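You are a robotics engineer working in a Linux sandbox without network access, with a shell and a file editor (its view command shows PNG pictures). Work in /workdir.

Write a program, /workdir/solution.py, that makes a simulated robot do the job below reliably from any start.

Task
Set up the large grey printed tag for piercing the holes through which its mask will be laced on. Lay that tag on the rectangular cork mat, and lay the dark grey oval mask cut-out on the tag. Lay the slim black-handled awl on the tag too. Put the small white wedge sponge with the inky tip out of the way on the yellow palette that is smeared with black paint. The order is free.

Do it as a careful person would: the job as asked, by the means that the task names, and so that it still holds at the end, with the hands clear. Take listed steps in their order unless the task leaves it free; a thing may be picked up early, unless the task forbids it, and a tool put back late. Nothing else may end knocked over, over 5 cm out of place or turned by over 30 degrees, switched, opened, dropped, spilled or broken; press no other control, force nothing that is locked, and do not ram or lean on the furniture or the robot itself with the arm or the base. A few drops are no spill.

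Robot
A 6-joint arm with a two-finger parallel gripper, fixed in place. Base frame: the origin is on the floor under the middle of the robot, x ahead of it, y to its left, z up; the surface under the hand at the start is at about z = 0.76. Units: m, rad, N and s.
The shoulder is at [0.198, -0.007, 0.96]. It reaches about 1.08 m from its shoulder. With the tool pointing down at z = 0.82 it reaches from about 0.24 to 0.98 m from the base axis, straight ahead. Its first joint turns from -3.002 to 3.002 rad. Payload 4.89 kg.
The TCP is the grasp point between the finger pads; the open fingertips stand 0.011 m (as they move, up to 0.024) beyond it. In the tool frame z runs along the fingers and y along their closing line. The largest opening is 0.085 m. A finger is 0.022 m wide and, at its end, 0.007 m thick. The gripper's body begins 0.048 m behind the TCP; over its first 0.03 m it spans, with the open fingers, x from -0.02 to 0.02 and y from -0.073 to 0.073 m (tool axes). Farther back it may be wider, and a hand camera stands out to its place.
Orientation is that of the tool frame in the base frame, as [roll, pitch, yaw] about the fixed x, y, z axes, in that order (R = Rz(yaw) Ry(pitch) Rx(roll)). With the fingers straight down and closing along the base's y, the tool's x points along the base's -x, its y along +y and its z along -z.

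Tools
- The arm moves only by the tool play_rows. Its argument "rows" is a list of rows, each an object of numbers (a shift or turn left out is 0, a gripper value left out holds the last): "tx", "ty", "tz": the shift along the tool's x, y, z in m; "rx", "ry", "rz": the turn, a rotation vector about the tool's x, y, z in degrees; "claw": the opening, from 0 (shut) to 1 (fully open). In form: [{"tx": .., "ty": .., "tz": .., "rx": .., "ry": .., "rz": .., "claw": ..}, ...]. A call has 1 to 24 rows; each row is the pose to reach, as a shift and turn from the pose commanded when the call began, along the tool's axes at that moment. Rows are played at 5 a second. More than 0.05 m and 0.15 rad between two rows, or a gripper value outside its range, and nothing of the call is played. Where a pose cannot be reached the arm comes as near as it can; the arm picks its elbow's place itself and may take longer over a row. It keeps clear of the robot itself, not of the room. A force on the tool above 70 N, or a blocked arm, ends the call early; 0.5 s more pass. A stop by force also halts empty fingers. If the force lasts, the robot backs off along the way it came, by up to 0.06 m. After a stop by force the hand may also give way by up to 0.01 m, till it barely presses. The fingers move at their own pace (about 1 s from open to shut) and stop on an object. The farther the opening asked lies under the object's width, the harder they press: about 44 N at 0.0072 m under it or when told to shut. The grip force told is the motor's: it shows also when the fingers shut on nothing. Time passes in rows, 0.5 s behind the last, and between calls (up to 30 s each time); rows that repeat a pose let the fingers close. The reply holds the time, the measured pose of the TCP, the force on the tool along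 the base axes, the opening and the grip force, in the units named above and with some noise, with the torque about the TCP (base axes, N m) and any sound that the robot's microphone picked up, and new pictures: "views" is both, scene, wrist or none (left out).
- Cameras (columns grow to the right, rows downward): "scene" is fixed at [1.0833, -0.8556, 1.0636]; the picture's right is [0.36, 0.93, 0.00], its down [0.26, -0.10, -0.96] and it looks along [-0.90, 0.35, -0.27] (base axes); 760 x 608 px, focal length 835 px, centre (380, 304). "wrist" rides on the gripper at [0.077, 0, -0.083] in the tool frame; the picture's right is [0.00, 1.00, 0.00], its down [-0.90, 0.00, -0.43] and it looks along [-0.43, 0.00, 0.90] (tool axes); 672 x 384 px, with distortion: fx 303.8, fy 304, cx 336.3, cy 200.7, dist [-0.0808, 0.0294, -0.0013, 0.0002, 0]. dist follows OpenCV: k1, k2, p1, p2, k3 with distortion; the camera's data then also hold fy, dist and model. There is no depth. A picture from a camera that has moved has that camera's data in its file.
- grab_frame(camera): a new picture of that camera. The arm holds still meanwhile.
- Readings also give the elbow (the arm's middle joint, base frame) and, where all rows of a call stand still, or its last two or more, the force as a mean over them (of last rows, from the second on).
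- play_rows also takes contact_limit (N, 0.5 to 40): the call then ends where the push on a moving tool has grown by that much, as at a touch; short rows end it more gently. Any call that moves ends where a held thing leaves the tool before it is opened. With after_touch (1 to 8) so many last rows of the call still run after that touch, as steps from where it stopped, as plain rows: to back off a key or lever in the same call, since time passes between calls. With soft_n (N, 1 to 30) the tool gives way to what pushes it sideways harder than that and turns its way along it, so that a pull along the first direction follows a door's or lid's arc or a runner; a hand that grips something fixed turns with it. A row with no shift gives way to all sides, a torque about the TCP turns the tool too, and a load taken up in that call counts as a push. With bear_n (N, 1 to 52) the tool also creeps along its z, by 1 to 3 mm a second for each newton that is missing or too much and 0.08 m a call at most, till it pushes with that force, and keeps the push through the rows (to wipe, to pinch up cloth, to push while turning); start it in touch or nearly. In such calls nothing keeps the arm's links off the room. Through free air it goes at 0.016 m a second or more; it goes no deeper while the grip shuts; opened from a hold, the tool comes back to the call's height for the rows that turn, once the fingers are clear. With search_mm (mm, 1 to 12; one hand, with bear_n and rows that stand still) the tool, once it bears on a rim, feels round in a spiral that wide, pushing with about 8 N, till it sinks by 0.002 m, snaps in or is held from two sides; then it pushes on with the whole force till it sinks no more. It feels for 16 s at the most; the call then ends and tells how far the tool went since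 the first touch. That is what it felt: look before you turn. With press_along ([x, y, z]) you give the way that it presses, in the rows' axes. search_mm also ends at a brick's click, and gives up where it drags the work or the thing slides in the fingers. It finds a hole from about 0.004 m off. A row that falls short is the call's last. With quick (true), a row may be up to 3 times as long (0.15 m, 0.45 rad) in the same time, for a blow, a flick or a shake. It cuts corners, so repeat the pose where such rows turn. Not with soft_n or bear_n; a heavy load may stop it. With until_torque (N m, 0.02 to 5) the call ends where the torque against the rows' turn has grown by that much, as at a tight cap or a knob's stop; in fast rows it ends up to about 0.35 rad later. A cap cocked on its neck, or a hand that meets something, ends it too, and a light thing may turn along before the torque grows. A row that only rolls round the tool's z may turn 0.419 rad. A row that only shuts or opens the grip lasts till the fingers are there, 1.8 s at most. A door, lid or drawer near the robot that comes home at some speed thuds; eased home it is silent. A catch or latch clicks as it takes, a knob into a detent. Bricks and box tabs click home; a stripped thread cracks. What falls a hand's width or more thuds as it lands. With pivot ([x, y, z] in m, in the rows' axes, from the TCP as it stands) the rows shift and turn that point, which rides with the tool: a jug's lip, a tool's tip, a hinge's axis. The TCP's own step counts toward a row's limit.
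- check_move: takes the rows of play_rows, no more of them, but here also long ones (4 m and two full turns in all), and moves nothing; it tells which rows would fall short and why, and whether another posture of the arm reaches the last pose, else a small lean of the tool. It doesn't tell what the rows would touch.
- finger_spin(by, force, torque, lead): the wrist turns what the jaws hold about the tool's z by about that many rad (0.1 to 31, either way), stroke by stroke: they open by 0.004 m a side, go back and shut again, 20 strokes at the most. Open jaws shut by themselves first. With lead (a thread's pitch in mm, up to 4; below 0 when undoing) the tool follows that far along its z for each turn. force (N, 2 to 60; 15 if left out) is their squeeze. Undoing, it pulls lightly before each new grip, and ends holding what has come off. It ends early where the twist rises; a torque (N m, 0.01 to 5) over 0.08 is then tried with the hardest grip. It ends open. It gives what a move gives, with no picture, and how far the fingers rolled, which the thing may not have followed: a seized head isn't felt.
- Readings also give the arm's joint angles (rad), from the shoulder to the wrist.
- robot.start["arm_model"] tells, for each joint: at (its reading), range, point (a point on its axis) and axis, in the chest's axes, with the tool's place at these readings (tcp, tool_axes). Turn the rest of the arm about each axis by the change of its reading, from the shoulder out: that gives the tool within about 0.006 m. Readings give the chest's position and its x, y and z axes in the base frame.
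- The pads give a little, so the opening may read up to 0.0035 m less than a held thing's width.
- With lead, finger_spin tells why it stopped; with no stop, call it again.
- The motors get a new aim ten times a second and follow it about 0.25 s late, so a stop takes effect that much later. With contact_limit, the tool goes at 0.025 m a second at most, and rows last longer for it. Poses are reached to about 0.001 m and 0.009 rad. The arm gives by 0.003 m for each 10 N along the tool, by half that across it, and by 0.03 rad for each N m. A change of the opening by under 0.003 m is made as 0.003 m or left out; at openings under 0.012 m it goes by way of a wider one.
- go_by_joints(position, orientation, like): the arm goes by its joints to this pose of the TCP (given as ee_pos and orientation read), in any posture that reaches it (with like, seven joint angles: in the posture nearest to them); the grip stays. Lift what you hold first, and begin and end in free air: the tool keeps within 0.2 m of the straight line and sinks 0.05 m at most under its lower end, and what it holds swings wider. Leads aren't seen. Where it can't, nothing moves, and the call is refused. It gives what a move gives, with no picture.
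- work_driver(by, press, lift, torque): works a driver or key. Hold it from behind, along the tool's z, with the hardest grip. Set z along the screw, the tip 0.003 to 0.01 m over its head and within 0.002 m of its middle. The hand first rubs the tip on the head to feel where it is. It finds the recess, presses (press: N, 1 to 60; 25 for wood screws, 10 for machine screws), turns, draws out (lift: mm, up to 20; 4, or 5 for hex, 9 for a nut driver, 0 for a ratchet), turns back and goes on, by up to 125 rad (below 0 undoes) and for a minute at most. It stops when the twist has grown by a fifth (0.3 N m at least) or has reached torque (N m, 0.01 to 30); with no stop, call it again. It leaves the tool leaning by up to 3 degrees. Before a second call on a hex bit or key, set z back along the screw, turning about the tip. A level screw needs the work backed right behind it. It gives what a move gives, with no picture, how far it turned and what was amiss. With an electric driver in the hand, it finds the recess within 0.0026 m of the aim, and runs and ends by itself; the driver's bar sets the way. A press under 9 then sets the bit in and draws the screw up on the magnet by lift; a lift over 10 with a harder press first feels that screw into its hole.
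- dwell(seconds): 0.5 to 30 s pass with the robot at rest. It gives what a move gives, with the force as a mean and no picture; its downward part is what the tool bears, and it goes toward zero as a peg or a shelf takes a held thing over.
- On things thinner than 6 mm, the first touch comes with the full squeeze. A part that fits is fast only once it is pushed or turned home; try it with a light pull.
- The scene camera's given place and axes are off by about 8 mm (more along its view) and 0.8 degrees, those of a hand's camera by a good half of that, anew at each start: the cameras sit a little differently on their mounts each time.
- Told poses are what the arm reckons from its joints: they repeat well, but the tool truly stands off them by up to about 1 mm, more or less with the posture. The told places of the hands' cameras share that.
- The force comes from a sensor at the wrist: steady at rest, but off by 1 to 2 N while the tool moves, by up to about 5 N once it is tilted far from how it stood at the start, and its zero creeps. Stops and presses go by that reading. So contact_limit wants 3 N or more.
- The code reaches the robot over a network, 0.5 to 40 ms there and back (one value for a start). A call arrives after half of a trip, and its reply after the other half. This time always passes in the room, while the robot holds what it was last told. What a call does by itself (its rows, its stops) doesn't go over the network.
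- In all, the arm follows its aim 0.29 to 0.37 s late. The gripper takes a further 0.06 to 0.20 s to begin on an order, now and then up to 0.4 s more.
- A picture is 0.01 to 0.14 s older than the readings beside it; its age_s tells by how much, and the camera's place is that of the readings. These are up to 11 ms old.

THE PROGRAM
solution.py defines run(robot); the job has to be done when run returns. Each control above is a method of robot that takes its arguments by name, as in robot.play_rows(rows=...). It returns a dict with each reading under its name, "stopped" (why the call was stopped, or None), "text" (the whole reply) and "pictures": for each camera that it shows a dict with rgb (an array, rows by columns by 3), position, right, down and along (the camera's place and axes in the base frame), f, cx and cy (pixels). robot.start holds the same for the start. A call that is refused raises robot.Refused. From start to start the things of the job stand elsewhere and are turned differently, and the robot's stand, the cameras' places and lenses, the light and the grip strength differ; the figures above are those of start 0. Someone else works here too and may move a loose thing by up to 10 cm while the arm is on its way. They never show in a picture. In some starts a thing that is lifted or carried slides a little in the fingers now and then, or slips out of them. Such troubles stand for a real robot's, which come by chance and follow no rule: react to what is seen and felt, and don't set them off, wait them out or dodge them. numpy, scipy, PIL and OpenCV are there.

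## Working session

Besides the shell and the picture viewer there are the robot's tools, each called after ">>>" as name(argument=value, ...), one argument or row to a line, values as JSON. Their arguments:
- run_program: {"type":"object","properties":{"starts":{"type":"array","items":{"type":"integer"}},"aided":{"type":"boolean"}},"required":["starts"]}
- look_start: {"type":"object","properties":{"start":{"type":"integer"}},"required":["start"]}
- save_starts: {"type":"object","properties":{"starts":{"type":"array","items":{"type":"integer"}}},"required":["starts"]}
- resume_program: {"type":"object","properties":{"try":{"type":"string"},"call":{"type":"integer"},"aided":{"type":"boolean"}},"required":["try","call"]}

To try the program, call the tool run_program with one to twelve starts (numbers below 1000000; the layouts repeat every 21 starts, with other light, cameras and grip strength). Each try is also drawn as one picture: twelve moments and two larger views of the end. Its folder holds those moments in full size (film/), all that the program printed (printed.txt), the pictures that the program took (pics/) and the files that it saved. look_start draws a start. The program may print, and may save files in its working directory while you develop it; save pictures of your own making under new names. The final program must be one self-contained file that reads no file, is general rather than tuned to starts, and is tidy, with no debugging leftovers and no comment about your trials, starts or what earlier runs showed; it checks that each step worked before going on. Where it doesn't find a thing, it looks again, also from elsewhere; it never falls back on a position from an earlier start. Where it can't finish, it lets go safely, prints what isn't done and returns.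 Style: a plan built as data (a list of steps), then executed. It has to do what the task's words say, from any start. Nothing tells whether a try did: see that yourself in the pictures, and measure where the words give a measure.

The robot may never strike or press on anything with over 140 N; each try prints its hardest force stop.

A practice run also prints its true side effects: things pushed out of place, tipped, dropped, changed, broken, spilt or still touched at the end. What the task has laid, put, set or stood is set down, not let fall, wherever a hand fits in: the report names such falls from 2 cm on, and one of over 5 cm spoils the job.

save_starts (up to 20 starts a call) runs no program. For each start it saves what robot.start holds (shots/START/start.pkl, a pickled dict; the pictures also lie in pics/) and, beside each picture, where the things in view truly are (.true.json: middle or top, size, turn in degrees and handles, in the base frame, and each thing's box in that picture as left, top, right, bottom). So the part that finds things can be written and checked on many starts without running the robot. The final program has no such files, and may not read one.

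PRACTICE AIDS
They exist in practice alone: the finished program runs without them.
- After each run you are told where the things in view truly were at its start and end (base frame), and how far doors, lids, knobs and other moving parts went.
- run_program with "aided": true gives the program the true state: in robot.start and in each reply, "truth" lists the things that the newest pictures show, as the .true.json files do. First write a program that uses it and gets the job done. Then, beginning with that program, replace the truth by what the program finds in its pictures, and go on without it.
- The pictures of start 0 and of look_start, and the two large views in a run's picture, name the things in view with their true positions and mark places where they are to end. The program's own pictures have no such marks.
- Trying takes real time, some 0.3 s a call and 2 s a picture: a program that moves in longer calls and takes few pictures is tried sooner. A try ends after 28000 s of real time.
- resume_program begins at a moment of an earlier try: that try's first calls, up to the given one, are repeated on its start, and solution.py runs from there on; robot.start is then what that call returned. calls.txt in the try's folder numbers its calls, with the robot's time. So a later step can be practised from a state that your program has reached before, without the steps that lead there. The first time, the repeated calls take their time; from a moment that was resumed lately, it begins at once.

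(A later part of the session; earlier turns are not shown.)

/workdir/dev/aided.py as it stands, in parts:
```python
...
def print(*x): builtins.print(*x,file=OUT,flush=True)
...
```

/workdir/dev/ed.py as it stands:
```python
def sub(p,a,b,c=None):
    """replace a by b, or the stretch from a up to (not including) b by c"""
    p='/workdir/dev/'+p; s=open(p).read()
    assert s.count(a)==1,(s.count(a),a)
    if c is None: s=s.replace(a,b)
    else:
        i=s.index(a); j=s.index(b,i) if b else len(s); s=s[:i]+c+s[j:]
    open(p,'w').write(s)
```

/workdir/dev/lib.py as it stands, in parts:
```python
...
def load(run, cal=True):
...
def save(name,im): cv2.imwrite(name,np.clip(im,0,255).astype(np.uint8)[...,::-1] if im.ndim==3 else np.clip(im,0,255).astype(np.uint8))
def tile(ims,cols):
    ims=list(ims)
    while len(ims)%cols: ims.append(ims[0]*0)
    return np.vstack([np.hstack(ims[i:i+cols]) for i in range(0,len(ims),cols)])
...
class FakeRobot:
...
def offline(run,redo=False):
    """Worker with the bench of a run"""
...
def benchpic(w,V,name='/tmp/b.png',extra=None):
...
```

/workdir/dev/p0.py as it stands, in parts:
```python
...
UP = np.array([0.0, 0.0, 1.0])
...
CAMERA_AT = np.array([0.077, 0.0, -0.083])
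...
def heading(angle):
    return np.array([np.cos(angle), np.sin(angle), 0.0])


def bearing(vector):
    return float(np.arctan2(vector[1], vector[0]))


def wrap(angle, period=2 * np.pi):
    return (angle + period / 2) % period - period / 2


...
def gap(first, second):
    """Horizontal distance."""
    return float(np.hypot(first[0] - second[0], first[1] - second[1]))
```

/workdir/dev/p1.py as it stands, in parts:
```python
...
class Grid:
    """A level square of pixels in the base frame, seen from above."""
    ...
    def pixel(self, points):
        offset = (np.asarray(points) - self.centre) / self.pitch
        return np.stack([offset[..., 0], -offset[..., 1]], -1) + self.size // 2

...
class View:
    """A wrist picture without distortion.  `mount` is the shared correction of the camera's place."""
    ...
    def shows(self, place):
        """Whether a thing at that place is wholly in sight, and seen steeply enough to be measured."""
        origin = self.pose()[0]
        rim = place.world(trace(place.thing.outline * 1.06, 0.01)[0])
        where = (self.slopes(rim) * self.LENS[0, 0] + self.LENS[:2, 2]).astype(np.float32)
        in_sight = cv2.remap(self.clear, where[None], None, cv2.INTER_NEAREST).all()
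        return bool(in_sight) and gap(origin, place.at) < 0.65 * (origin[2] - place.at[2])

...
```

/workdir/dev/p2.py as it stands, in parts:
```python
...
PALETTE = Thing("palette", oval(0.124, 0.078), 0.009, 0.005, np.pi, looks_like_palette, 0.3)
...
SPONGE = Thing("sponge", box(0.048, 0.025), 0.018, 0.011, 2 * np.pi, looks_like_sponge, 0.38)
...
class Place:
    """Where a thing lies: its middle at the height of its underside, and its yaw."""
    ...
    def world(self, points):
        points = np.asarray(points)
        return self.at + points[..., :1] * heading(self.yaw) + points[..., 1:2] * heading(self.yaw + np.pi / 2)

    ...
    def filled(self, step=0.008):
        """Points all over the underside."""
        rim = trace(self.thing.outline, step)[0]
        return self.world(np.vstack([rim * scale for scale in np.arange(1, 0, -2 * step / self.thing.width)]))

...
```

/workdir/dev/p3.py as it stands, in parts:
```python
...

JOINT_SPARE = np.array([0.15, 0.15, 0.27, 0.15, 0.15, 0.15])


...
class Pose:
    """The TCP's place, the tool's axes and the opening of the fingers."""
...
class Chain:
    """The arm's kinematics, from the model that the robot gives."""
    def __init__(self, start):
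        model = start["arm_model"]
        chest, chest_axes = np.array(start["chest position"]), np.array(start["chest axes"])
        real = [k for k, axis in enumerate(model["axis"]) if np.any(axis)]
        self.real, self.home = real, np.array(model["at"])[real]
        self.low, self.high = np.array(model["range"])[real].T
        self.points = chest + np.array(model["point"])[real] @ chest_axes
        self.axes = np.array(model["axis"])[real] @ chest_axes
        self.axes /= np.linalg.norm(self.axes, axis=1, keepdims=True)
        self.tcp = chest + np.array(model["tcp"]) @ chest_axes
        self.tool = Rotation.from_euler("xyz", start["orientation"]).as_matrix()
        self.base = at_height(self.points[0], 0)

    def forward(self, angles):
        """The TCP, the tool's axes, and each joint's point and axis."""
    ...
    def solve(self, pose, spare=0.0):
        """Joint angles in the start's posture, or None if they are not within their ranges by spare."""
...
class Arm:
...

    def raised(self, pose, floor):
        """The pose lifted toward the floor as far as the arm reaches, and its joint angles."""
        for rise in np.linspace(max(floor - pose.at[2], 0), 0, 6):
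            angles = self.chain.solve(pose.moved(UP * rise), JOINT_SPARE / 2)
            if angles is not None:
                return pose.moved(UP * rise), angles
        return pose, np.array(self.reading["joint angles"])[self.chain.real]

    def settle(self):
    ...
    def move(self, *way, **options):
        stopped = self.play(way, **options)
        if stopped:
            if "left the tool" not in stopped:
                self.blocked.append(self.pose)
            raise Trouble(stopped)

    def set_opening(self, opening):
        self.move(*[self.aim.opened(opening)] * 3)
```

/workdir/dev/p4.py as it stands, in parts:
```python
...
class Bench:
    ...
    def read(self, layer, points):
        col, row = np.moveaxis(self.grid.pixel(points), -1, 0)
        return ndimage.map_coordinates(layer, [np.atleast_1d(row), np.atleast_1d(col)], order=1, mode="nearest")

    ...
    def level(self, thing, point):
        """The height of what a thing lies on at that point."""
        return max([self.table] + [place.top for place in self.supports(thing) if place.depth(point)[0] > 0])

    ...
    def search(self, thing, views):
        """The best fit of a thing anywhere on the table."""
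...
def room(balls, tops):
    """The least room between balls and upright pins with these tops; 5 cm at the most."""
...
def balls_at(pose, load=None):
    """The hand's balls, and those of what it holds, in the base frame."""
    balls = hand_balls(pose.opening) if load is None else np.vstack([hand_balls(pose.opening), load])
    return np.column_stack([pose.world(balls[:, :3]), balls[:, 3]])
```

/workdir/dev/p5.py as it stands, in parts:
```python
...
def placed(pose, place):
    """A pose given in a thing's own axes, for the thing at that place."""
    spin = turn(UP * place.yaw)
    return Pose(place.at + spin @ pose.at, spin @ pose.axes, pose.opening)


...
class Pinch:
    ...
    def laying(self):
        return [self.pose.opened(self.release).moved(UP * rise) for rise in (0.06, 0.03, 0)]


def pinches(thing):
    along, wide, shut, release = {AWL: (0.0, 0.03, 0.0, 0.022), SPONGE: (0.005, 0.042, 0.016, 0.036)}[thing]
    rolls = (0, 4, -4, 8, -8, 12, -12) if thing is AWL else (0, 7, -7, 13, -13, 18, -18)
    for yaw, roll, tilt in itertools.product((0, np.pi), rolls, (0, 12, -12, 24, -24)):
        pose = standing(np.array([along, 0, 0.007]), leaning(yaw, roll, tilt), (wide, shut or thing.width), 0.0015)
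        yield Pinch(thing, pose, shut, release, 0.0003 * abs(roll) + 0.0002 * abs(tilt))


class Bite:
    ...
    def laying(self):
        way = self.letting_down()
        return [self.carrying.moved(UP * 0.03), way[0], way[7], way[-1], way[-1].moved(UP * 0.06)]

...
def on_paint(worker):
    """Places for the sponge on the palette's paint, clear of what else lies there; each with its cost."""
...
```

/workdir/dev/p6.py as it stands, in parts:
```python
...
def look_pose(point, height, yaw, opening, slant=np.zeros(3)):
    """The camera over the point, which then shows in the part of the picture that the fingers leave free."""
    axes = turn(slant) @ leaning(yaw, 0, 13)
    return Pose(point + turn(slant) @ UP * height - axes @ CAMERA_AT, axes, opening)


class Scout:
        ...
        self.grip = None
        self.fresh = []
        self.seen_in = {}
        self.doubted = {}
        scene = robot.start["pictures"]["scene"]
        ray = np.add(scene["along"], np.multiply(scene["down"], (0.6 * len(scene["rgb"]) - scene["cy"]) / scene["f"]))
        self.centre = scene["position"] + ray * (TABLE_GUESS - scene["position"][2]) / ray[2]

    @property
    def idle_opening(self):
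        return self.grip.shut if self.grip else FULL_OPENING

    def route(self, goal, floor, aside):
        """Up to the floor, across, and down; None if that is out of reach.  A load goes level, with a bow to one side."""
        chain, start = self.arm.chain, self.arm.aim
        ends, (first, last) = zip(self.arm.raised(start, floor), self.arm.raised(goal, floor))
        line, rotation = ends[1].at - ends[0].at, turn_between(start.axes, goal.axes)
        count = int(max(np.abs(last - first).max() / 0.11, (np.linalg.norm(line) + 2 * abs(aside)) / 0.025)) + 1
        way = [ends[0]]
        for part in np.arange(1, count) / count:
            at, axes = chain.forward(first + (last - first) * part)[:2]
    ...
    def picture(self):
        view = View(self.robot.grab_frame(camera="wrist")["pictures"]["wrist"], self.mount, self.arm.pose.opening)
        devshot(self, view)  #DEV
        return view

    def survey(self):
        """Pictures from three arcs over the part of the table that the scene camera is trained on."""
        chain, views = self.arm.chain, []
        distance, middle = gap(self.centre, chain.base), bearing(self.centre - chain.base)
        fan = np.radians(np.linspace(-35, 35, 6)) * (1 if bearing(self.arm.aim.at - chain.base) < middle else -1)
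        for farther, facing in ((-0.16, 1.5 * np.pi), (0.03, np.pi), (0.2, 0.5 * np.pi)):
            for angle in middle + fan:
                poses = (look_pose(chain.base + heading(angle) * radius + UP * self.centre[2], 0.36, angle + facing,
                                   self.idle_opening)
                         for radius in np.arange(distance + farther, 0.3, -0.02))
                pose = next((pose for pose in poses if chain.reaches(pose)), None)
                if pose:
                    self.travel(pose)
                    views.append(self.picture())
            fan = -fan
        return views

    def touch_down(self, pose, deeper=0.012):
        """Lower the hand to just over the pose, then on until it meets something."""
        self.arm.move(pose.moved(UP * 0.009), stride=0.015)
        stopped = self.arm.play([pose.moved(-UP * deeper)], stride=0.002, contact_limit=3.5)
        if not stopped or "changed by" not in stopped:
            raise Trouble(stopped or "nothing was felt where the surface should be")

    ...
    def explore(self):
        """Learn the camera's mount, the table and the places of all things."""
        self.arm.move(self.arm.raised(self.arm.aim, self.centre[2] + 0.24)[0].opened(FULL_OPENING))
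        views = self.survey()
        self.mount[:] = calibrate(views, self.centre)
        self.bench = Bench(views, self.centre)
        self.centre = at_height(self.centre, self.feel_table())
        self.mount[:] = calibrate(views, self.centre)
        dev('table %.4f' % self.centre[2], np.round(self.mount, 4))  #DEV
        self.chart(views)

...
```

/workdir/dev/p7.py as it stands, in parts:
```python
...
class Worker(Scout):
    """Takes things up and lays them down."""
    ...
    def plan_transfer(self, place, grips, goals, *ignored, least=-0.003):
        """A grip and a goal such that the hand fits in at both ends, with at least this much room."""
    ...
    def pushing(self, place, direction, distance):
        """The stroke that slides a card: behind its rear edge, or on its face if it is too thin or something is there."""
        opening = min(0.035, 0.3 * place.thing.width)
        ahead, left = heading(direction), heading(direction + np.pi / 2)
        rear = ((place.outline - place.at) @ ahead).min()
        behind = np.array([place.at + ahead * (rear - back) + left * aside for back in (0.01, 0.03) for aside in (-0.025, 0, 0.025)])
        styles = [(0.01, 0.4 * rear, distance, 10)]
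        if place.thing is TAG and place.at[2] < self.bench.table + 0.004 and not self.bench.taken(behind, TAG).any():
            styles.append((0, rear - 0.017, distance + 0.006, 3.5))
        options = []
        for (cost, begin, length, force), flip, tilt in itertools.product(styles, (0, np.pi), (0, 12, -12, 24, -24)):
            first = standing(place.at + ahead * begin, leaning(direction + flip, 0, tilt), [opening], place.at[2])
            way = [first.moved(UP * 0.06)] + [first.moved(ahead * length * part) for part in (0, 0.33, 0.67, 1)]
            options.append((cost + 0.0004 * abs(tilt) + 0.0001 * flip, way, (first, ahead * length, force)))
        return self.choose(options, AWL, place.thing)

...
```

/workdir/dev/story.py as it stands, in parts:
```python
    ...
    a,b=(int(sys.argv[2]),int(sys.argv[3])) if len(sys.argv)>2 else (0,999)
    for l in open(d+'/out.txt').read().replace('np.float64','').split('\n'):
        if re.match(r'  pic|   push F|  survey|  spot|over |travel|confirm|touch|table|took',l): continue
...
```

```bash
cd /workdir/dev; cat > /tmp/t2.py <<'E'
exec(open('/workdir/dev/lib.py').read())
import re,collections
start,out=pickle.load(open('/workdir/runs/024_start133/probe.pkl','rb'))
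c=Chain(start)
why=collections.Counter(); bad=[]; good=[]
for qs,t in out:
    m=re.search(r'\(row (\d+): ([^;]*);',t)
    if not m: why[t[:30]]+=1; good+=list(qs); continue
    why[m[2]]+=1; k=int(m[1])-1; good+=list(qs[:k]); bad.append((qs[k],m[2]))
print(why)
good=np.array(good)
B=np.array([q for q,w in bad if 'body' in w])
import matplotlib; matplotlib.use('Agg'); import matplotlib.pyplot as plt
fig,ax=plt.subplots(2,3,figsize=(15,9)); ax=ax.ravel()
def feat(q):
    tcp,axes,P,A=c.forward(q); return np.concatenate([P[2],P[3],P[4],P[5],tcp+axes@CAMERA_AT,tcp])
G=np.array([feat(q) for q in good[::2]]); F=np.array([feat(q) for q in B])
ax[0].plot(good[:,0],good[:,1],'g.',ms=2); ax[0].plot(B[:,0],B[:,1],'r.'); ax[0].set_title('j1 j2')
for k,n in enumerate(('elbow','w1','w2','w3','cam')):
    ax[k+1].plot(G[:,3*k],G[:,3*k+1],'g.',ms=2); ax[k+1].plot(F[:,3*k],F[:,3*k+1],'r.'); ax[k+1].set_title(n); ax[k+1].axis('equal')
plt.tight_layout(); plt.savefig('/tmp/a.png',dpi=75)
E
python3 /tmp/t2.py
```

```text
Counter({'every row is in reach': 599, "the arm would meet the robot's body": 101})Traceback (most recent call last):
  File "/tmp/t2.py", line 13, in <module>
    import matplotlib; matplotlib.use('Agg'); import matplotlib.pyplot as plt
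    ^^^^^^^^^^^^^^^^^
ModuleNotFoundError: No module named 'matplotlib'
```

```bash
cd /workdir/dev; cat >> lib.py <<'E'
def scatter(title,*sets,size=420,equal=True):
    P=np.vstack([s for s,_ in sets]); lo,hi=P.min(0),P.max(0); sp=(hi-lo)*1.05
    if equal: sp[:]=sp.max()
    im=np.full((size,size,3),255,np.uint8)
    for S,col in sets:
        for p in S: u=(p-lo)/sp*(size-20)+10; cv2.circle(im,(int(u[0]),size-int(u[1])),1+(col[0]>0),col,-1)
    cv2.putText(im,'%s x%.2f..%.2f y%.2f..%.2f'%(title,lo[0],lo[0]+sp[0],lo[1],lo[1]+sp[1]),(4,14),0,0.45,(0,0,0),1)
    return im
E
python3 - <<'E'
s=open('/tmp/t2.py').read()
s=s[:s.index('import matplotlib')]+'''
def feat(q):
    tcp,axes,P,A=c.forward(q); return np.concatenate([P[2],P[3],P[4],P[5],tcp+axes@CAMERA_AT,tcp])
G=np.array([feat(q) for q in good]); F=np.array([feat(q) for q in B])
g,r=(0,160,0),(255,0,0)
ims=[scatter('j1j2',(good[:,:2],g),(B[:,:2],r))]
for k,n in enumerate(('elbow','w1','w2','w3','cam')): ims.append(scatter(n,(G[:,3*k:3*k+2],g),(F[:,3*k:3*k+2],r)))
save('/tmp/a.png',tile(ims,3))
'''
open('/tmp/t2.py','w').write(s)
E
python3 /tmp/t2.py
```

```text
Counter({'every row is in reach': 599, "the arm would meet the robot's body": 101})
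```

View /tmp/a.png

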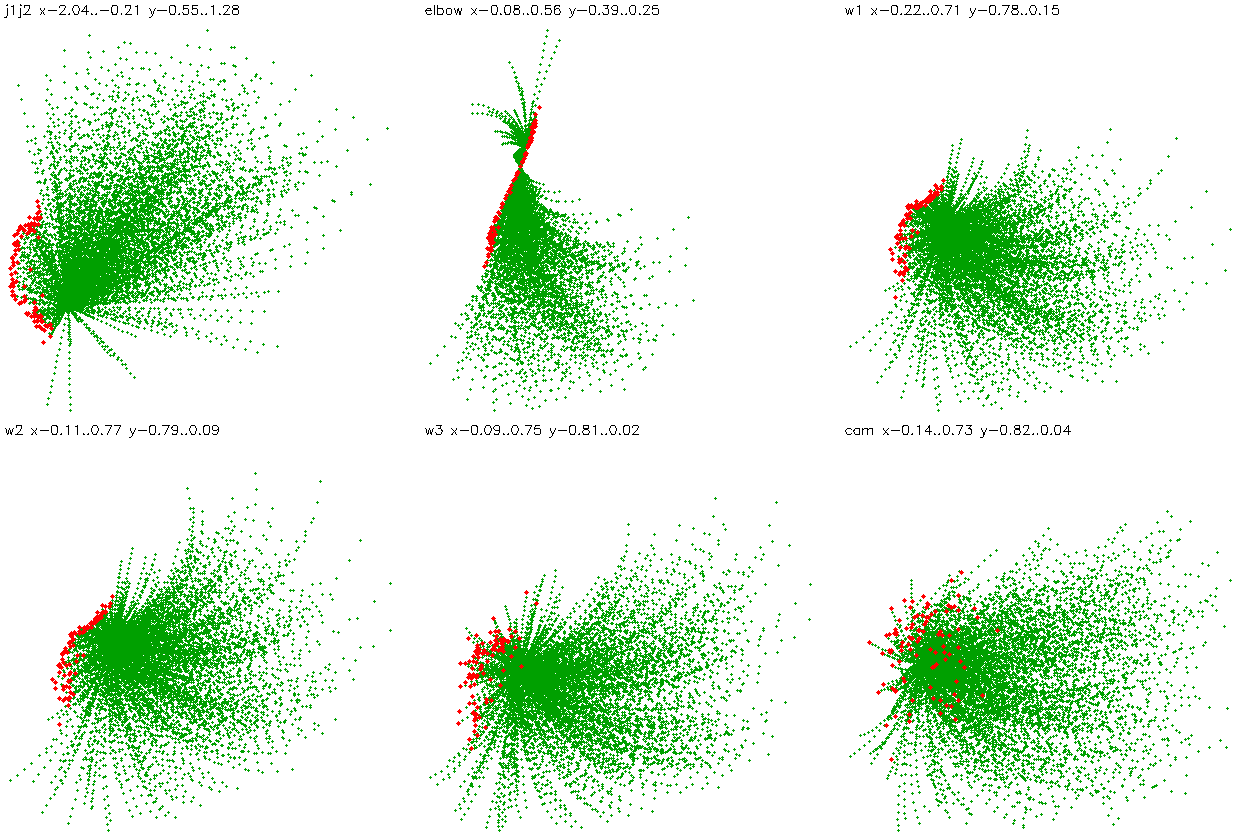

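```bash
cd /workdir/dev; cat >> /tmp/t2.py <<'E'
pairs=[(qs[int(re.search(r'\(row (\d+)',t)[1])-2],qs[int(re.search(r'\(row (\d+)',t)[1])-1]) for qs,t in out if '(row' in t]
pairs.sort(key=lambda p:-p[1][0])
for a,b in pairs[:14]: print(np.round(a[:2],2),np.round(b,2))
for lo in np.arange(-0.5,1.0,0.1):
    s=good[(good[:,1]>lo)&(good[:,1]<lo+0.1)]; t=B[(B[:,1]>lo)&(B[:,1]<lo+0.1)]
    print('%.1f'%lo, s[:,0].min().round(2) if len(s) else None, t[:,0].max().round(2) if len(t) else None)
for n in range(21):
    r=FakeRobot(n); ch=Chain(r.start); print(n,np.round(ch.base[:2],3),np.round(ch.low[0],2),np.round(ch.home[:2],2),end=' | ')
E
python3 /tmp/t2.py
```

```text
Counter({'every row is in reach': 599, "the arm would meet the robot's body": 101})
[-1.85 -0.17] [-1.85 -0.18  2.34  1.71  1.24 -1.21]
[-1.85 -0.15] [-1.86 -0.16  2.25  2.17  1.38  0.95]
[-1.85 -0.2 ] [-1.86 -0.21  2.21  1.34  1.5   2.86]
[-1.86 -0.15] [-1.87 -0.17  2.16  2.01  1.64 -1.17]
[-1.86 -0.15] [-1.88 -0.16  2.19  1.95  1.77 -0.97]
[-1.87 -0.17] [-1.89 -0.19  2.14  1.99  1.65  0.08]
[-1.86 -0.2 ] [-1.89 -0.24  2.12  1.8   1.39 -1.44]
[-1.88 -0.03] [-1.89 -0.02  2.31  2.48  1.8  -1.12]
[-1.88 -0.14] [-1.89 -0.15  2.14  1.97  1.71 -0.43]
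[-1.89 -0.14] [-1.9  -0.14  2.15  1.94  1.42 -0.29]
[-1.87 -0.13] [-1.9  -0.15  2.11  1.83  1.52 -1.94]
[-1.87 -0.15] [-1.9  -0.18  2.13  2.03  1.51 -1.61]
[-1.89 -0.12] [-1.9  -0.12  2.16  1.61  1.86  0.33]
[-1.88 -0.11] [-1.9  -0.12  2.18  1.86  1.39 -1.44]
-0.5 -1.86 None
-0.4 -1.84 None
-0.3 -1.86 -1.86
-0.2 -1.93 -1.85
-0.1 -2.01 -1.89
-0.0 -2.01 -1.95
0.1 -2.0 -2.0
0.2 -2.0 -1.91
0.3 -1.91 -1.9
0.4 -1.92 -1.92
0.5 -1.94 None
0.6 -1.96 None
0.7 -1.96 None
0.8 -1.99 None
0.9 -2.0 None
0 [ 0.06 -0.  ] -2.97 [-1.62 -0.16] | 1 [ 0.06 -0.  ] -2.97 [-1.97  0.73] | 2 [0.06 0.  ] -2.97 [-1.22  0.16] | 3 [0.06 0.  ] -2.97 [-0.89  0.09] | 4 [0.06 0.  ] -2.97 [-0.78 -0.01] | 5 [0.06 0.  ] -2.97 [-1.14  0.23] | 6 [0.06 0.  ] -2.97 [-1.16  0.01] | 7 [0.06 0.  ] -2.97 [-2.    0.77] | 8 [0.06 0.  ] -2.97 [-1.52  0.35] | 9 [0.06 0.  ] -2.97 [-0.54 -0.06] | 10 [0.06 0.  ] -2.97 [-1.43 -0.05] | 11 [0.06 0.  ] -2.97 [-1.19 -0.14] | 12 [0.06 0.  ] -2.97 [-1.32 -0.09] | 13 [ 0.06 -0.  ] -2.97 [-0.98 -0.13] | 14 [0.06 0.  ] -2.97 [-1.33  0.18] | 15 [ 0.06 -0.  ] -2.97 [-1.06 -0.1 ] | 16 [0.06 0.  ] -2.97 [-1.78  0.18] | 17 [0.06 0.  ] -2.97 [-0.87  0.08] | 18 [ 0.06 -0.  ] -2.97 [-0.93  0.09] | 19 [0.06 0.  ] -2.97 [-1.   -0.18] | 20 [0.06 0.  ] -2.97 [-0.6 -0.1] | 
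```

```bash
cd /workdir/runs/020_start132; grep -n "STOP" out.txt | cut -c1-250; n=$(grep -n "STOP call 235" out.txt | cut -d: -f1); sed -n "$((n-22)),$((n+14))p" out.txt | sed 's/np.float64//g' | cut -c1-170; sed -n 228,238p calls.txt; grep -h "push F" ../020_*/out.txt ../019_*/out.txt| awk '{printf "%s ",$3}'
```

```text
191:  STOP call 235 stopped in row 6: the force on the tool passed its limit at 70 N (the readings are from after the stop); the commanded pose is now the measured one
  spot mask 0.72 [ 0.4432 -0.5533  0.7603] -14 err 2mm
  pic 59
  spot mask 0.68 [ 0.4426 -0.5537  0.7613] -14 err 2mm
slides cost 3.2 [(526, (0.33))]
  pic 60
  spot awl 0.74 [ 0.3054 -0.3782  0.7603] 34 err 11mm
  pic 61
confirm mask 0.93
   push F 1.7 z 0.7863
   push F 2.9 z 0.7859
   push F 7.7 z 0.7858
     [moved call 226] mask cut-out [ 0.441 -0.553  0.761] -> [ 0.338 -0.527  0.761] -106.0 0
  pic 62
  spot mask 0.65 [ 0.3405 -0.5271  0.7603] -17 err 2mm
slides cost 2.0 [(523, (0.22))]
  pic 63
  spot awl 0.76 [ 0.3054 -0.3782  0.7603] 34 err 11mm
  pic 64
confirm mask 0.98
   push F 1.0 z 0.7859
   push F 7.1 z 0.7858
   push F 9.4 z 0.7857
  STOP call 235 stopped in row 6: the force on the tool passed its limit at 70 N (the readings are from after the stop); the commanded pose is now the measured one
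TROUBLE stopped in row 6: the force on the tool passed its limit at 70 N (the readings are from after the stop); the commanded pose is now the measured one
     [moved call 240] mask cut-out [ 0.338 -0.527  0.761] -> [ 0.262 -0.505  0.761] -106.0 0
  pic 65
  spot tag 0.76 [ 0.7033 -0.5839  0.7683] 44 err 0mm
  pic 66
  spot mask 0.70 [ 0.262  -0.5062  0.7603] -14 err 1mm
slides cost 1.6 [(526, (0.14))]
  spot awl 0.85 [ 0.3084 -0.3797  0.7603] 33 err 9mm
  pic 67
confirm mask 0.95
   push F 0.8 z 0.7859
   push F 5.4 z 0.7858
     [moved call 251] mask cut-out [ 0.262 -0.505  0.761] -> [ 0.202 -0.492  0.761] -109.0 0
  pic 68
228 614.6 s grab_frame
229 626.1 s play_rows
230 626.2 s grab_frame
231 627.6 s play_rows
232 629.5 s play_rows
233 632.0 s play_rows
234 634.4 s play_rows
235 636.0 s play_rows
236 637.3 s play_rows
237 639.4 s play_rows
238 644.9 s play_rows
0.7 3.7 0.7 0.5 2.8 3.5 0.4 -0.6 2.4 1.0 0.8 0.3 0.1 1.1 0.3 0.1 -0.6 1.2 1.4 0.3 0.5 0.1 3.7 9.3 0.3 6.4 9.2 0.9 5.7 9.9 9.9 0.6 6.2 10.0 22.1 -0.3 0.2 1.6 4.3 0.4 2.0 5.0 0.8 5.8 9.9 0.6 2.8 0.1 6.8 9.5 0.8 2.3 3.4 3.1 0.9 4.5 0.1 2.4 -0.1 3.1 3.2 0.2 3.1 0.4 3.7 8.5 1.7 2.9 7.7 1.0 7.1 9.4 0.8 5.4 -0.6 5.5 8.9 0.2 2.6 5.1 0.3 2.6 3.4 0.7 6.6 8.5 -0.2 2.3 2.6 0.2 2.4 2.7 0.4 3.0 2.9 0.0 2.3 3.0 0.5 3.0 3.0 -0.1 1.8 3.6 -0.5 2.0 3.8 0.3 1.7 2.6 1.1 3.4 4.3 0.4 2.6 5.2 0.5 2.5 2.4 -0.5 3.1 4.3 -0.3 3.0 2.5 0.1 2.5 4.6 -0.1 2.7 5.2 0.9 3.3 3.5 0.0 2.2 2.5 
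```

```bash
cd /workdir/dev; cat > /tmp/t3.py <<'E'
exec(open('/workdir/dev/lib.py').read())
run='/workdir/runs/020_start132'
L=pickle.load(open(run+'/log.pkl','rb')); m=L[-1]['mount']
ims=[]
for k in (62,64,66,68):
    v=View(L[k]['pic'],m,L[k]['opening']); ims.append(v.level(Grid(np.array([0.28,-0.51,0.761]),0.12,0.0006))[0])
save('/tmp/a.png',tile(ims,4))
for t in L[66]['truth']: print(t['name'],t.get('centre',t.get('top')),t.get('size'),t.get('foot_top_z'))
E
python3 /tmp/t3.py; grep -i "hardest\|force stop" /workdir/runs/020_start132/*.txt | head
```

```text
printed tag [0.703, -0.584, 0.769] [0.088, 0.171, 0.001] [0.768, 0.769]
cork piercing mat [0.7, -0.58, 0.768] [0.2, 0.114] None
mask cut-out [0.262, -0.505, 0.761] [0.051, 0.076, 0.001] [0.76, 0.761]
awl [0.316, -0.375, 0.767] [0.176, 0.014, 0.014] [0.759, 0.775]
wedge sponge [0.347, -0.721, 0.775] None None
paint palette [0.336, -0.725, 0.765] [0.106, 0.103, 0.009] [0.76, 0.769]
coffee mug [0.258, -0.677, 0.81] [0.12, 0.089, 0.1] [0.76, 0.861]
short eyelash yarn [0.362, -0.593, 0.761] None None
rubber roller [0.109, -0.643, 0.777] None None
ink roller [0.077, -0.611, 0.77] [0.066, 0.098, 0.02] [0.76, 0.78]
cord offcut [0.374, -0.666, 0.761] None None
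computer mouse [0.141, -0.725, 0.773] [0.062, 0.098, 0.025] [0.76, 0.785]
plastic spatula [0.274, -0.73, 0.764] [0.107, 0.069, 0.012] [0.756, 0.772]
long eyelash yarn [0.373, -0.697, 0.761] None None
thread spool [0.458, -0.627, 0.782] [0.028, 0.028, 0.043] [0.76, 0.803]
plastic card [0.328, -0.752, 0.767] [0.064, 0.045, 0.001] [0.766, 0.767]
```

View /tmp/a.png

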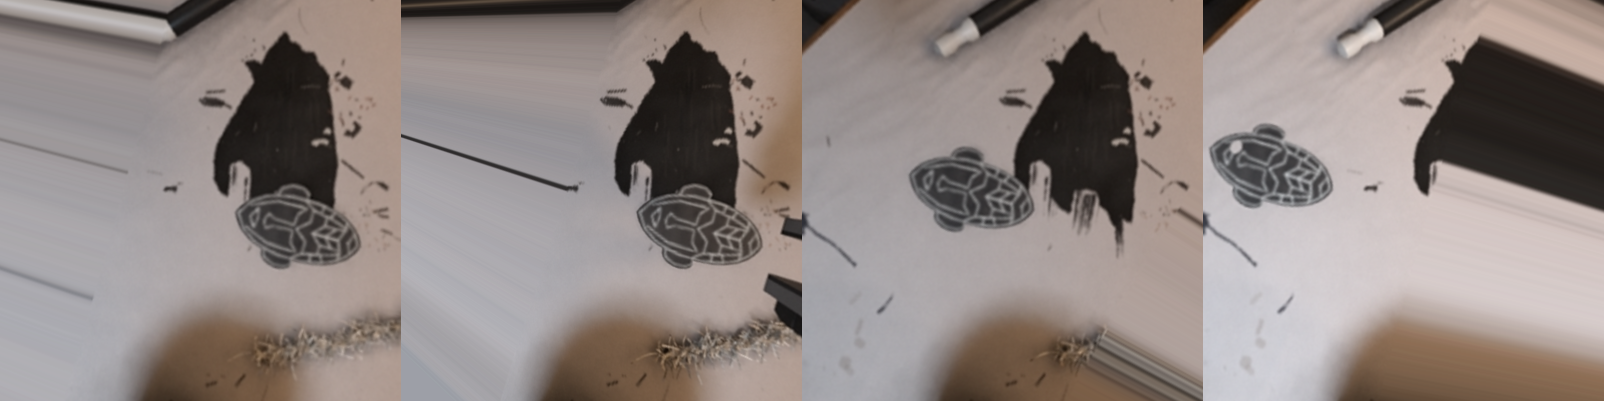

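```bash
cd /workdir/dev; cat > /tmp/t4.py <<'E'
exec(open('/workdir/dev/lib.py').read())
ims=[]
for run in ('020_start130','020_start132'):
    w,L,V=offline(run); benchpic(w,V,'/tmp/b.png'); im=cv2.imread('/tmp/b.png')[...,::-1]
    g=Grid(w.bench.grid.centre,w.bench.grid.half,0.001); c,r=np.rint(g.pixel(w.bench.places[PALETTE].at)).astype(int)
    ims.append(cv2.resize(im[r-170:r+190,c-220:c+180],None,fx=1.5,fy=1.5))
save('/tmp/a.png',tile(ims,2))
E
time python3 /tmp/t4.py
```

```text
  survey mat 0.93 [ 0.6648 -0.6153  0.7605] 45
  survey palette 0.50 [ 0.3028 -0.7593  0.7605] 0
  survey tag 0.87 [ 0.4196 -0.5173  0.7605] 133
  survey mask 0.60 [ 0.4259 -0.6654  0.8055] -43
  survey awl 0.81 [ 0.1556 -0.4901  0.7605] -120
  survey sponge 0.58 [ 0.2256 -0.5881  0.7605] -14
  survey mat 0.93 [ 0.7003 -0.5805  0.7603] 45
  survey palette 0.54 [ 0.3395 -0.7241  0.7603] 178
  survey tag 0.85 [ 0.4551 -0.4817  0.7603] 133
  survey mask 0.59 [ 0.4609 -0.6306  0.8053] -43
  survey awl 0.83 [ 0.1871 -0.4733  0.7603] 33
  survey sponge 0.60 [ 0.2611 -0.5525  0.7603] -19
real	2m52.382s
user	2m56.021s
sys	0m4.878s
```

View /tmp/a.png

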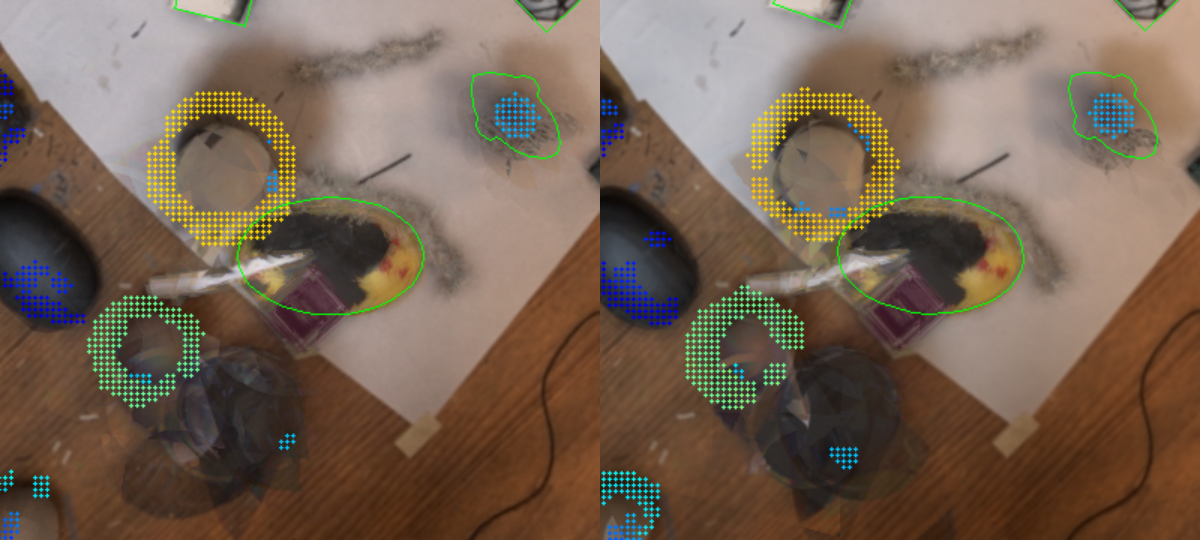

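```bash
cd /workdir/dev; cat > /tmp/t4.py <<'E'
exec(open('/workdir/dev/lib.py').read())
w,L,V=offline('020_start130')
g=Grid(np.array([0.245,-0.858,0.866]),0.08,0.0008); ims=[]
for v in V:
    a,s=v.level(g)
    if s[100,100]: a[~s]*=0.5; ims.append(a*1.6)
save('/tmp/a.png',tile(ims,6))
E
time python3 /tmp/t4.py
```

```text
real	0m2.427s
user	0m2.982s
sys	0m0.545s
```

View /tmp/a.png

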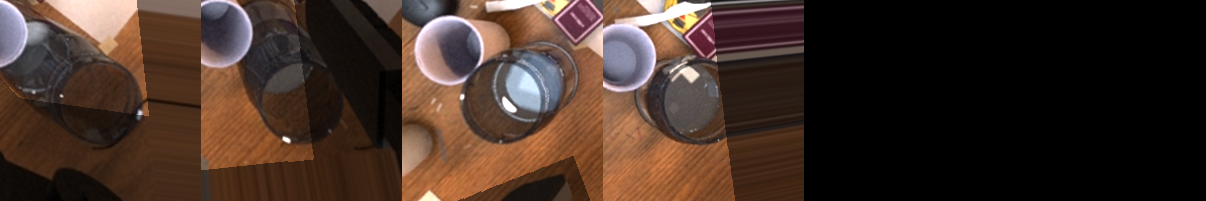

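```bash
cd /workdir/dev; cat > /tmp/t5.py <<'E'
exec(open('/workdir/dev/lib.py').read())
rng=np.random.default_rng(1)
for run in ('020_start130','020_start132'):
    w,L,V=offline(run); b=w.bench; pal=b.places[PALETTE]
    w.seen_in[PALETTE]=[l['view'] for l in L if l['tag']=='look' and l['view'].shows(pal)][0]
    a=np.linspace(0,6.28,40); jar=pal.at+[-0.057,-0.098,0.106]+0.04*np.column_stack([np.cos(a),np.sin(a),0*a])
    s0=b.places[SPONGE]
    for k in range(14):
        s=s0 if k==0 else Place(SPONGE,s0.at+heading(rng.uniform(0,6.28))*rng.uniform(0.03,0.1),s0.yaw+rng.uniform(-1.5,1.5))
        if b.read(b.heights,s.filled()).max()>0.007: continue
        b.places[SPONGE]=s; t=time.time()
        plan=w.plan_transfer(s,list(pinches(SPONGE)),on_paint(w))
        if not plan: print('no plan',np.round(s.at-s0.at,3),round(np.degrees(s.yaw))); continue
        g,goal=plan
        print(np.round(s.at-s0.at,3)[:2],round(np.degrees(s.yaw)),w.why,'goal yaw',round(np.degrees(wrap(goal.yaw))),'jar room %.3f'%min(room(balls_at(placed(p,goal)),jar) for p in g.laying()),'%.1fs'%(time.time()-t))
E
time python3 /tmp/t5.py
```

```text
[0. 0.] 346 room 0.0140 cost 0.0060 goal yaw -180 jar room 0.049 0.4s
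[-0.096 -0.007] 285 room 0.0140 cost 0.0024 goal yaw 0 jar room 0.035 0.3s
[ 0.049 -0.017] 333 room 0.0140 cost 0.0078 goal yaw -180 jar room 0.012 0.4s
[0.082 0.014] 352 room 0.0140 cost 0.0024 goal yaw 0 jar room 0.035 0.4s
[-0.041  0.075] 312 room 0.0140 cost 0.0024 goal yaw 0 jar room 0.035 0.3s
[-0.038  0.011] 329 room 0.0136 cost 0.0024 goal yaw 0 jar room 0.035 0.4s
[0.014 0.046] 389 room 0.0140 cost 0.0024 goal yaw 0 jar room 0.035 0.3s
[-0.012  0.063] 428 room 0.0140 cost 0.0024 goal yaw 0 jar room 0.035 0.3s
[ 0.078 -0.02 ] 353 room 0.0140 cost 0.0024 goal yaw 0 jar room 0.035 0.4s
[-0.007  0.041] 427 room 0.0140 cost 0.0024 goal yaw 0 jar room 0.035 0.3s
[-0.038 -0.004] 367 room 0.0140 cost 0.0060 goal yaw -180 jar room 0.049 0.5s
[0.065 0.016] 339 room 0.0140 cost 0.0024 goal yaw 0 jar room 0.035 0.4s
[0. 0.] 341 room 0.0140 cost 0.0060 goal yaw 178 jar room 0.046 0.5s
[0.069 0.029] 402 room 0.0140 cost 0.0024 goal yaw -2 jar room 0.032 0.4s
[-0.04  -0.027] 399 room 0.0140 cost 0.0069 goal yaw -2 jar room 0.050 0.4s
[-0.066 -0.004] 384 room 0.0133 cost 0.0045 goal yaw -2 jar room 0.040 0.7s
[0.052 0.07 ] 372 room 0.0140 cost 0.0024 goal yaw -2 jar room 0.032 0.3s
[0.013 0.033] 402 room 0.0140 cost 0.0024 goal yaw -2 jar room 0.032 0.3s
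[-0.005  0.03 ] 366 room 0.0140 cost 0.0024 goal yaw -2 jar room 0.032 0.3s
[0.016 0.073] 393 room 0.0140 cost 0.0024 goal yaw -2 jar room 0.032 0.3s
[ 0.039 -0.009] 338 room 0.0139 cost 0.0075 goal yaw 178 jar room 0.020 0.5s
[ 0.047 -0.037] 356 room 0.0140 cost 0.0078 goal yaw -2 jar room 0.050 0.6s
[0.076 0.012] 413 room 0.0140 cost 0.0024 goal yaw -2 jar room 0.032 0.3s
real	0m12.757s
user	0m13.520s
sys	0m0.939s
```

```bash
cd /workdir/dev; cat > /tmp/e.py <<'E'
exec(open('/workdir/dev/ed.py').read())
sub('p3.py',"JOINT_SPARE = np.array([0.15, 0.15, 0.27, 0.15, 0.15, 0.15])\n",
"JOINT_SPARE = np.array([0.04, 0.15, 0.27, 0.15, 0.15, 0.15])\nMAST_ANGLE = -1.85       # turned farther than this, the first joint brings the arm against the robot's mast\n")
sub('p3.py','''        self.low, self.high = np.array(model["range"])[real].T
''','''        self.low, self.high = np.array(model["range"])[real].T
        self.low[0] = max(self.low[0], MAST_ANGLE)
''')
sub('p3.py','''    def raised(self, pose, floor):''','''    @property
    def angles(self):
        return np.array(self.reading["joint angles"])[self.chain.real]

    def raised(self, pose, floor):''')
sub('p3.py','''        return pose, np.array(self.reading["joint angles"])[self.chain.real]
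''','''        return pose, self.angles
''')
sub('p3.py','''    def set_opening(self, opening):''','''    def leave_mast(self):
        """Turn the first joint into the range that is planned with."""
        angles = self.angles
        if angles[0] < self.chain.low[0] + JOINT_SPARE[0]:
            angles[0] = self.chain.low[0] + 2 * JOINT_SPARE[0]
            self.move(Pose(*self.chain.forward(angles)[:2], self.aim.opening))

    def set_opening(self, opening):''')
sub('p6.py','''        self.arm.move(self.arm.raised(self.arm.aim, self.centre[2] + 0.24)''','''        self.arm.leave_mast()
        self.arm.move(self.arm.raised(self.arm.aim, self.centre[2] + 0.24)''')
sub('p7.py',"styles = [(0.01, 0.4 * rear, distance, 10)]","styles = [(0.01, 0.4 * rear, distance, 6)]")
E
python3 /tmp/e.py; cat > /tmp/t6.py <<'E'
exec(open('/workdir/dev/lib.py').read())
# survey poses with the new limit, and start heights
for n in range(21):
    w=Worker(FakeRobot(n)); chain=w.arm.chain; out=[]
    def travel(p): out.append(chain.solve(p)); w.arm.aim=p
    z0=w.arm.aim.at[2]; w.travel=travel; w.picture=lambda:None; w.survey(); Q=np.array(out)
    print(n,len(Q),'z0 %.2f'%z0,'j1 min',np.round(np.sort(Q[:,0])[:3],2),'j2',np.round(Q[Q[:,0].argmin(),1],2))
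E
python3 /tmp/t6.py
```

```text
0 15 z0 1.00 j1 min [-1.81 -1.69 -1.57] j2 -0.07
1 16 z0 1.04 j1 min [-1.75 -1.74 -1.63] j2 0.01
2 16 z0 1.02 j1 min [-1.7  -1.69 -1.57] j2 0.07
3 16 z0 0.98 j1 min [-1.75 -1.74 -1.63] j2 0.83
4 17 z0 0.97 j1 min [-1.81 -1.68 -1.68] j2 0.68
5 16 z0 0.98 j1 min [-1.77 -1.77 -1.65] j2 0.78
6 16 z0 1.03 j1 min [-1.79 -1.79 -1.67] j2 0.83
7 16 z0 0.93 j1 min [-1.79 -1.78 -1.66] j2 0.75
8 17 z0 0.96 j1 min [-1.77 -1.65 -1.65] j2 0.85
9 18 z0 1.02 j1 min [-1.77 -1.65 -1.53] j2 0.81
10 17 z0 1.06 j1 min [-1.7  -1.57 -1.57] j2 0.69
11 17 z0 1.06 j1 min [-1.78 -1.66 -1.66] j2 1.0
12 16 z0 1.01 j1 min [-1.75 -1.75 -1.63] j2 -0.02
13 17 z0 1.04 j1 min [-1.79 -1.67 -1.67] j2 0.71
14 16 z0 0.98 j1 min [-1.69 -1.69 -1.57] j2 -0.01
15 17 z0 1.06 j1 min [-1.79 -1.68 -1.68] j2 0.91
16 17 z0 0.97 j1 min [-1.71 -1.59 -1.58] j2 0.74
17 16 z0 1.03 j1 min [-1.69 -1.69 -1.57] j2 0.87
18 17 z0 1.01 j1 min [-1.75 -1.62 -1.62] j2 0.7
19 16 z0 1.00 j1 min [-1.77 -1.76 -1.64] j2 0.83
20 17 z0 0.97 j1 min [-1.76 -1.64 -1.62] j2 0.53
```

```bash
cd /workdir/dev; cat > /tmp/e.py <<'E'
exec(open('/workdir/dev/ed.py').read())
sub('p6.py','    def survey(self):','    def touch_down(','''    def arc(self, farther, facing):
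        """Six camera poses on an arc around the robot, about the part of the table that the scene camera is trained on."""
        chain, poses = self.arm.chain, []
        distance, middle = gap(self.centre, chain.base), bearing(self.centre - chain.base)
        for angle in middle + np.radians(np.arange(-35, 36, 2)):
            points = (chain.base + heading(angle) * (distance + farther - nearer) + UP * self.centre[2]
                      for nearer in np.arange(0, 0.2, 0.02))
            choices = (look_pose(point, 0.36, angle + facing, self.idle_opening) for point in points)
            poses += itertools.islice(filter(chain.reaches, choices), 1)
        return [poses[round(index)] for index in np.linspace(0, len(poses) - 1, 6)] if poses else []

    def survey(self):
        """Pictures of the table from three arcs."""
        views = []
        for farther, facing in ((-0.16, 1.5 * np.pi), (0.03, np.pi), (0.2, 0.5 * np.pi)):
            poses = self.arc(farther, facing)
            if poses and gap(poses[-1].at, self.arm.aim.at) < gap(poses[0].at, self.arm.aim.at):
                poses.reverse()
            for pose in poses:
                self.travel(pose)
                views.append(self.picture())
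        return views

''')
E
python3 /tmp/e.py; cat > /tmp/t6.py <<'E'
exec(open('/workdir/dev/lib.py').read())
for n in range(0,21,2):
    w=Worker(FakeRobot(n)); chain=w.arm.chain; t=time.time()
    for f,fa in ((-0.16, 1.5 * np.pi), (0.03, np.pi), (0.2, 0.5 * np.pi)):
        P=w.arc(f,fa); C=[p.world(CAMERA_AT) for p in P]
        print(n,' '.join('%.0f/%.2f'%(np.degrees(bearing(c-chain.base)-bearing(w.centre-chain.base)),gap(c,chain.base)) for c in C),end=' | ')
    print('%.1f'%(time.time()-t))
E
python3 /tmp/t6.py
```

```text
0 -35/0.45 -21/0.45 -7/0.45 7/0.45 21/0.45 35/0.45 | 0 -27/0.64 -15/0.64 -3/0.64 11/0.64 23/0.64 35/0.64 | 0 -19/0.81 -9/0.81 3/0.81 13/0.81 25/0.81 35/0.81 | 0.2
2 -35/0.51 -21/0.51 -7/0.51 7/0.51 21/0.51 35/0.51 | 2 -33/0.70 -19/0.70 -5/0.70 7/0.70 21/0.70 35/0.70 | 2 -27/0.85 -15/0.85 -3/0.85 11/0.85 23/0.85 35/0.85 | 0.2
4 -35/0.47 -21/0.47 -7/0.47 7/0.47 21/0.47 35/0.47 | 4 -35/0.66 -21/0.66 -7/0.66 7/0.66 21/0.66 35/0.66 | 4 -27/0.83 -15/0.83 -3/0.83 11/0.83 23/0.83 35/0.83 | 0.1
6 -35/0.45 -21/0.45 -7/0.45 7/0.45 21/0.45 35/0.45 | 6 -27/0.64 -15/0.64 -3/0.64 11/0.64 23/0.64 35/0.64 | 6 -21/0.81 -9/0.81 1/0.81 13/0.81 23/0.81 35/0.81 | 0.2
8 -35/0.52 -21/0.52 -7/0.52 7/0.52 21/0.52 35/0.52 | 8 -35/0.71 -21/0.71 -7/0.71 7/0.71 21/0.71 35/0.71 | 8 -29/0.84 -17/0.84 -3/0.84 9/0.84 23/0.84 35/0.84 | 0.3
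10 -35/0.47 -21/0.47 -7/0.47 7/0.47 21/0.47 35/0.47 | 10 -35/0.66 -21/0.66 -7/0.66 7/0.66 21/0.66 35/0.66 | 10 -33/0.83 -19/0.83 -5/0.83 7/0.83 21/0.83 35/0.83 | 0.1
12 -35/0.47 -21/0.47 -7/0.47 7/0.47 21/0.47 35/0.47 | 12 -31/0.66 -17/0.66 -5/0.66 9/0.66 21/0.66 35/0.66 | 12 -23/0.83 -11/0.83 1/0.83 11/0.83 23/0.83 35/0.83 | 0.1
14 -35/0.47 -21/0.47 -7/0.47 7/0.47 21/0.47 35/0.47 | 14 -33/0.66 -19/0.66 -5/0.66 7/0.66 21/0.66 35/0.66 | 14 -27/0.83 -15/0.83 -3/0.83 11/0.83 23/0.83 35/0.83 | 0.1
16 -35/0.49 -21/0.49 -7/0.49 7/0.49 21/0.49 35/0.49 | 16 -35/0.68 -21/0.68 -7/0.68 7/0.68 21/0.68 35/0.68 | 16 -33/0.85 -19/0.85 -5/0.85 7/0.85 21/0.85 35/0.85 | 0.1
18 -35/0.47 -21/0.47 -7/0.47 7/0.47 21/0.47 35/0.47 | 18 -35/0.66 -21/0.66 -7/0.66 7/0.66 21/0.66 35/0.66 | 18 -31/0.83 -17/0.83 -5/0.83 9/0.83 21/0.83 35/0.83 | 0.1
20 -35/0.42 -21/0.42 -7/0.42 7/0.42 21/0.42 35/0.42 | 20 -35/0.61 -21/0.61 -7/0.61 7/0.61 21/0.61 35/0.61 | 20 -29/0.78 -17/0.78 -3/0.78 9/0.78 23/0.78 35/0.78 | 0.1
```

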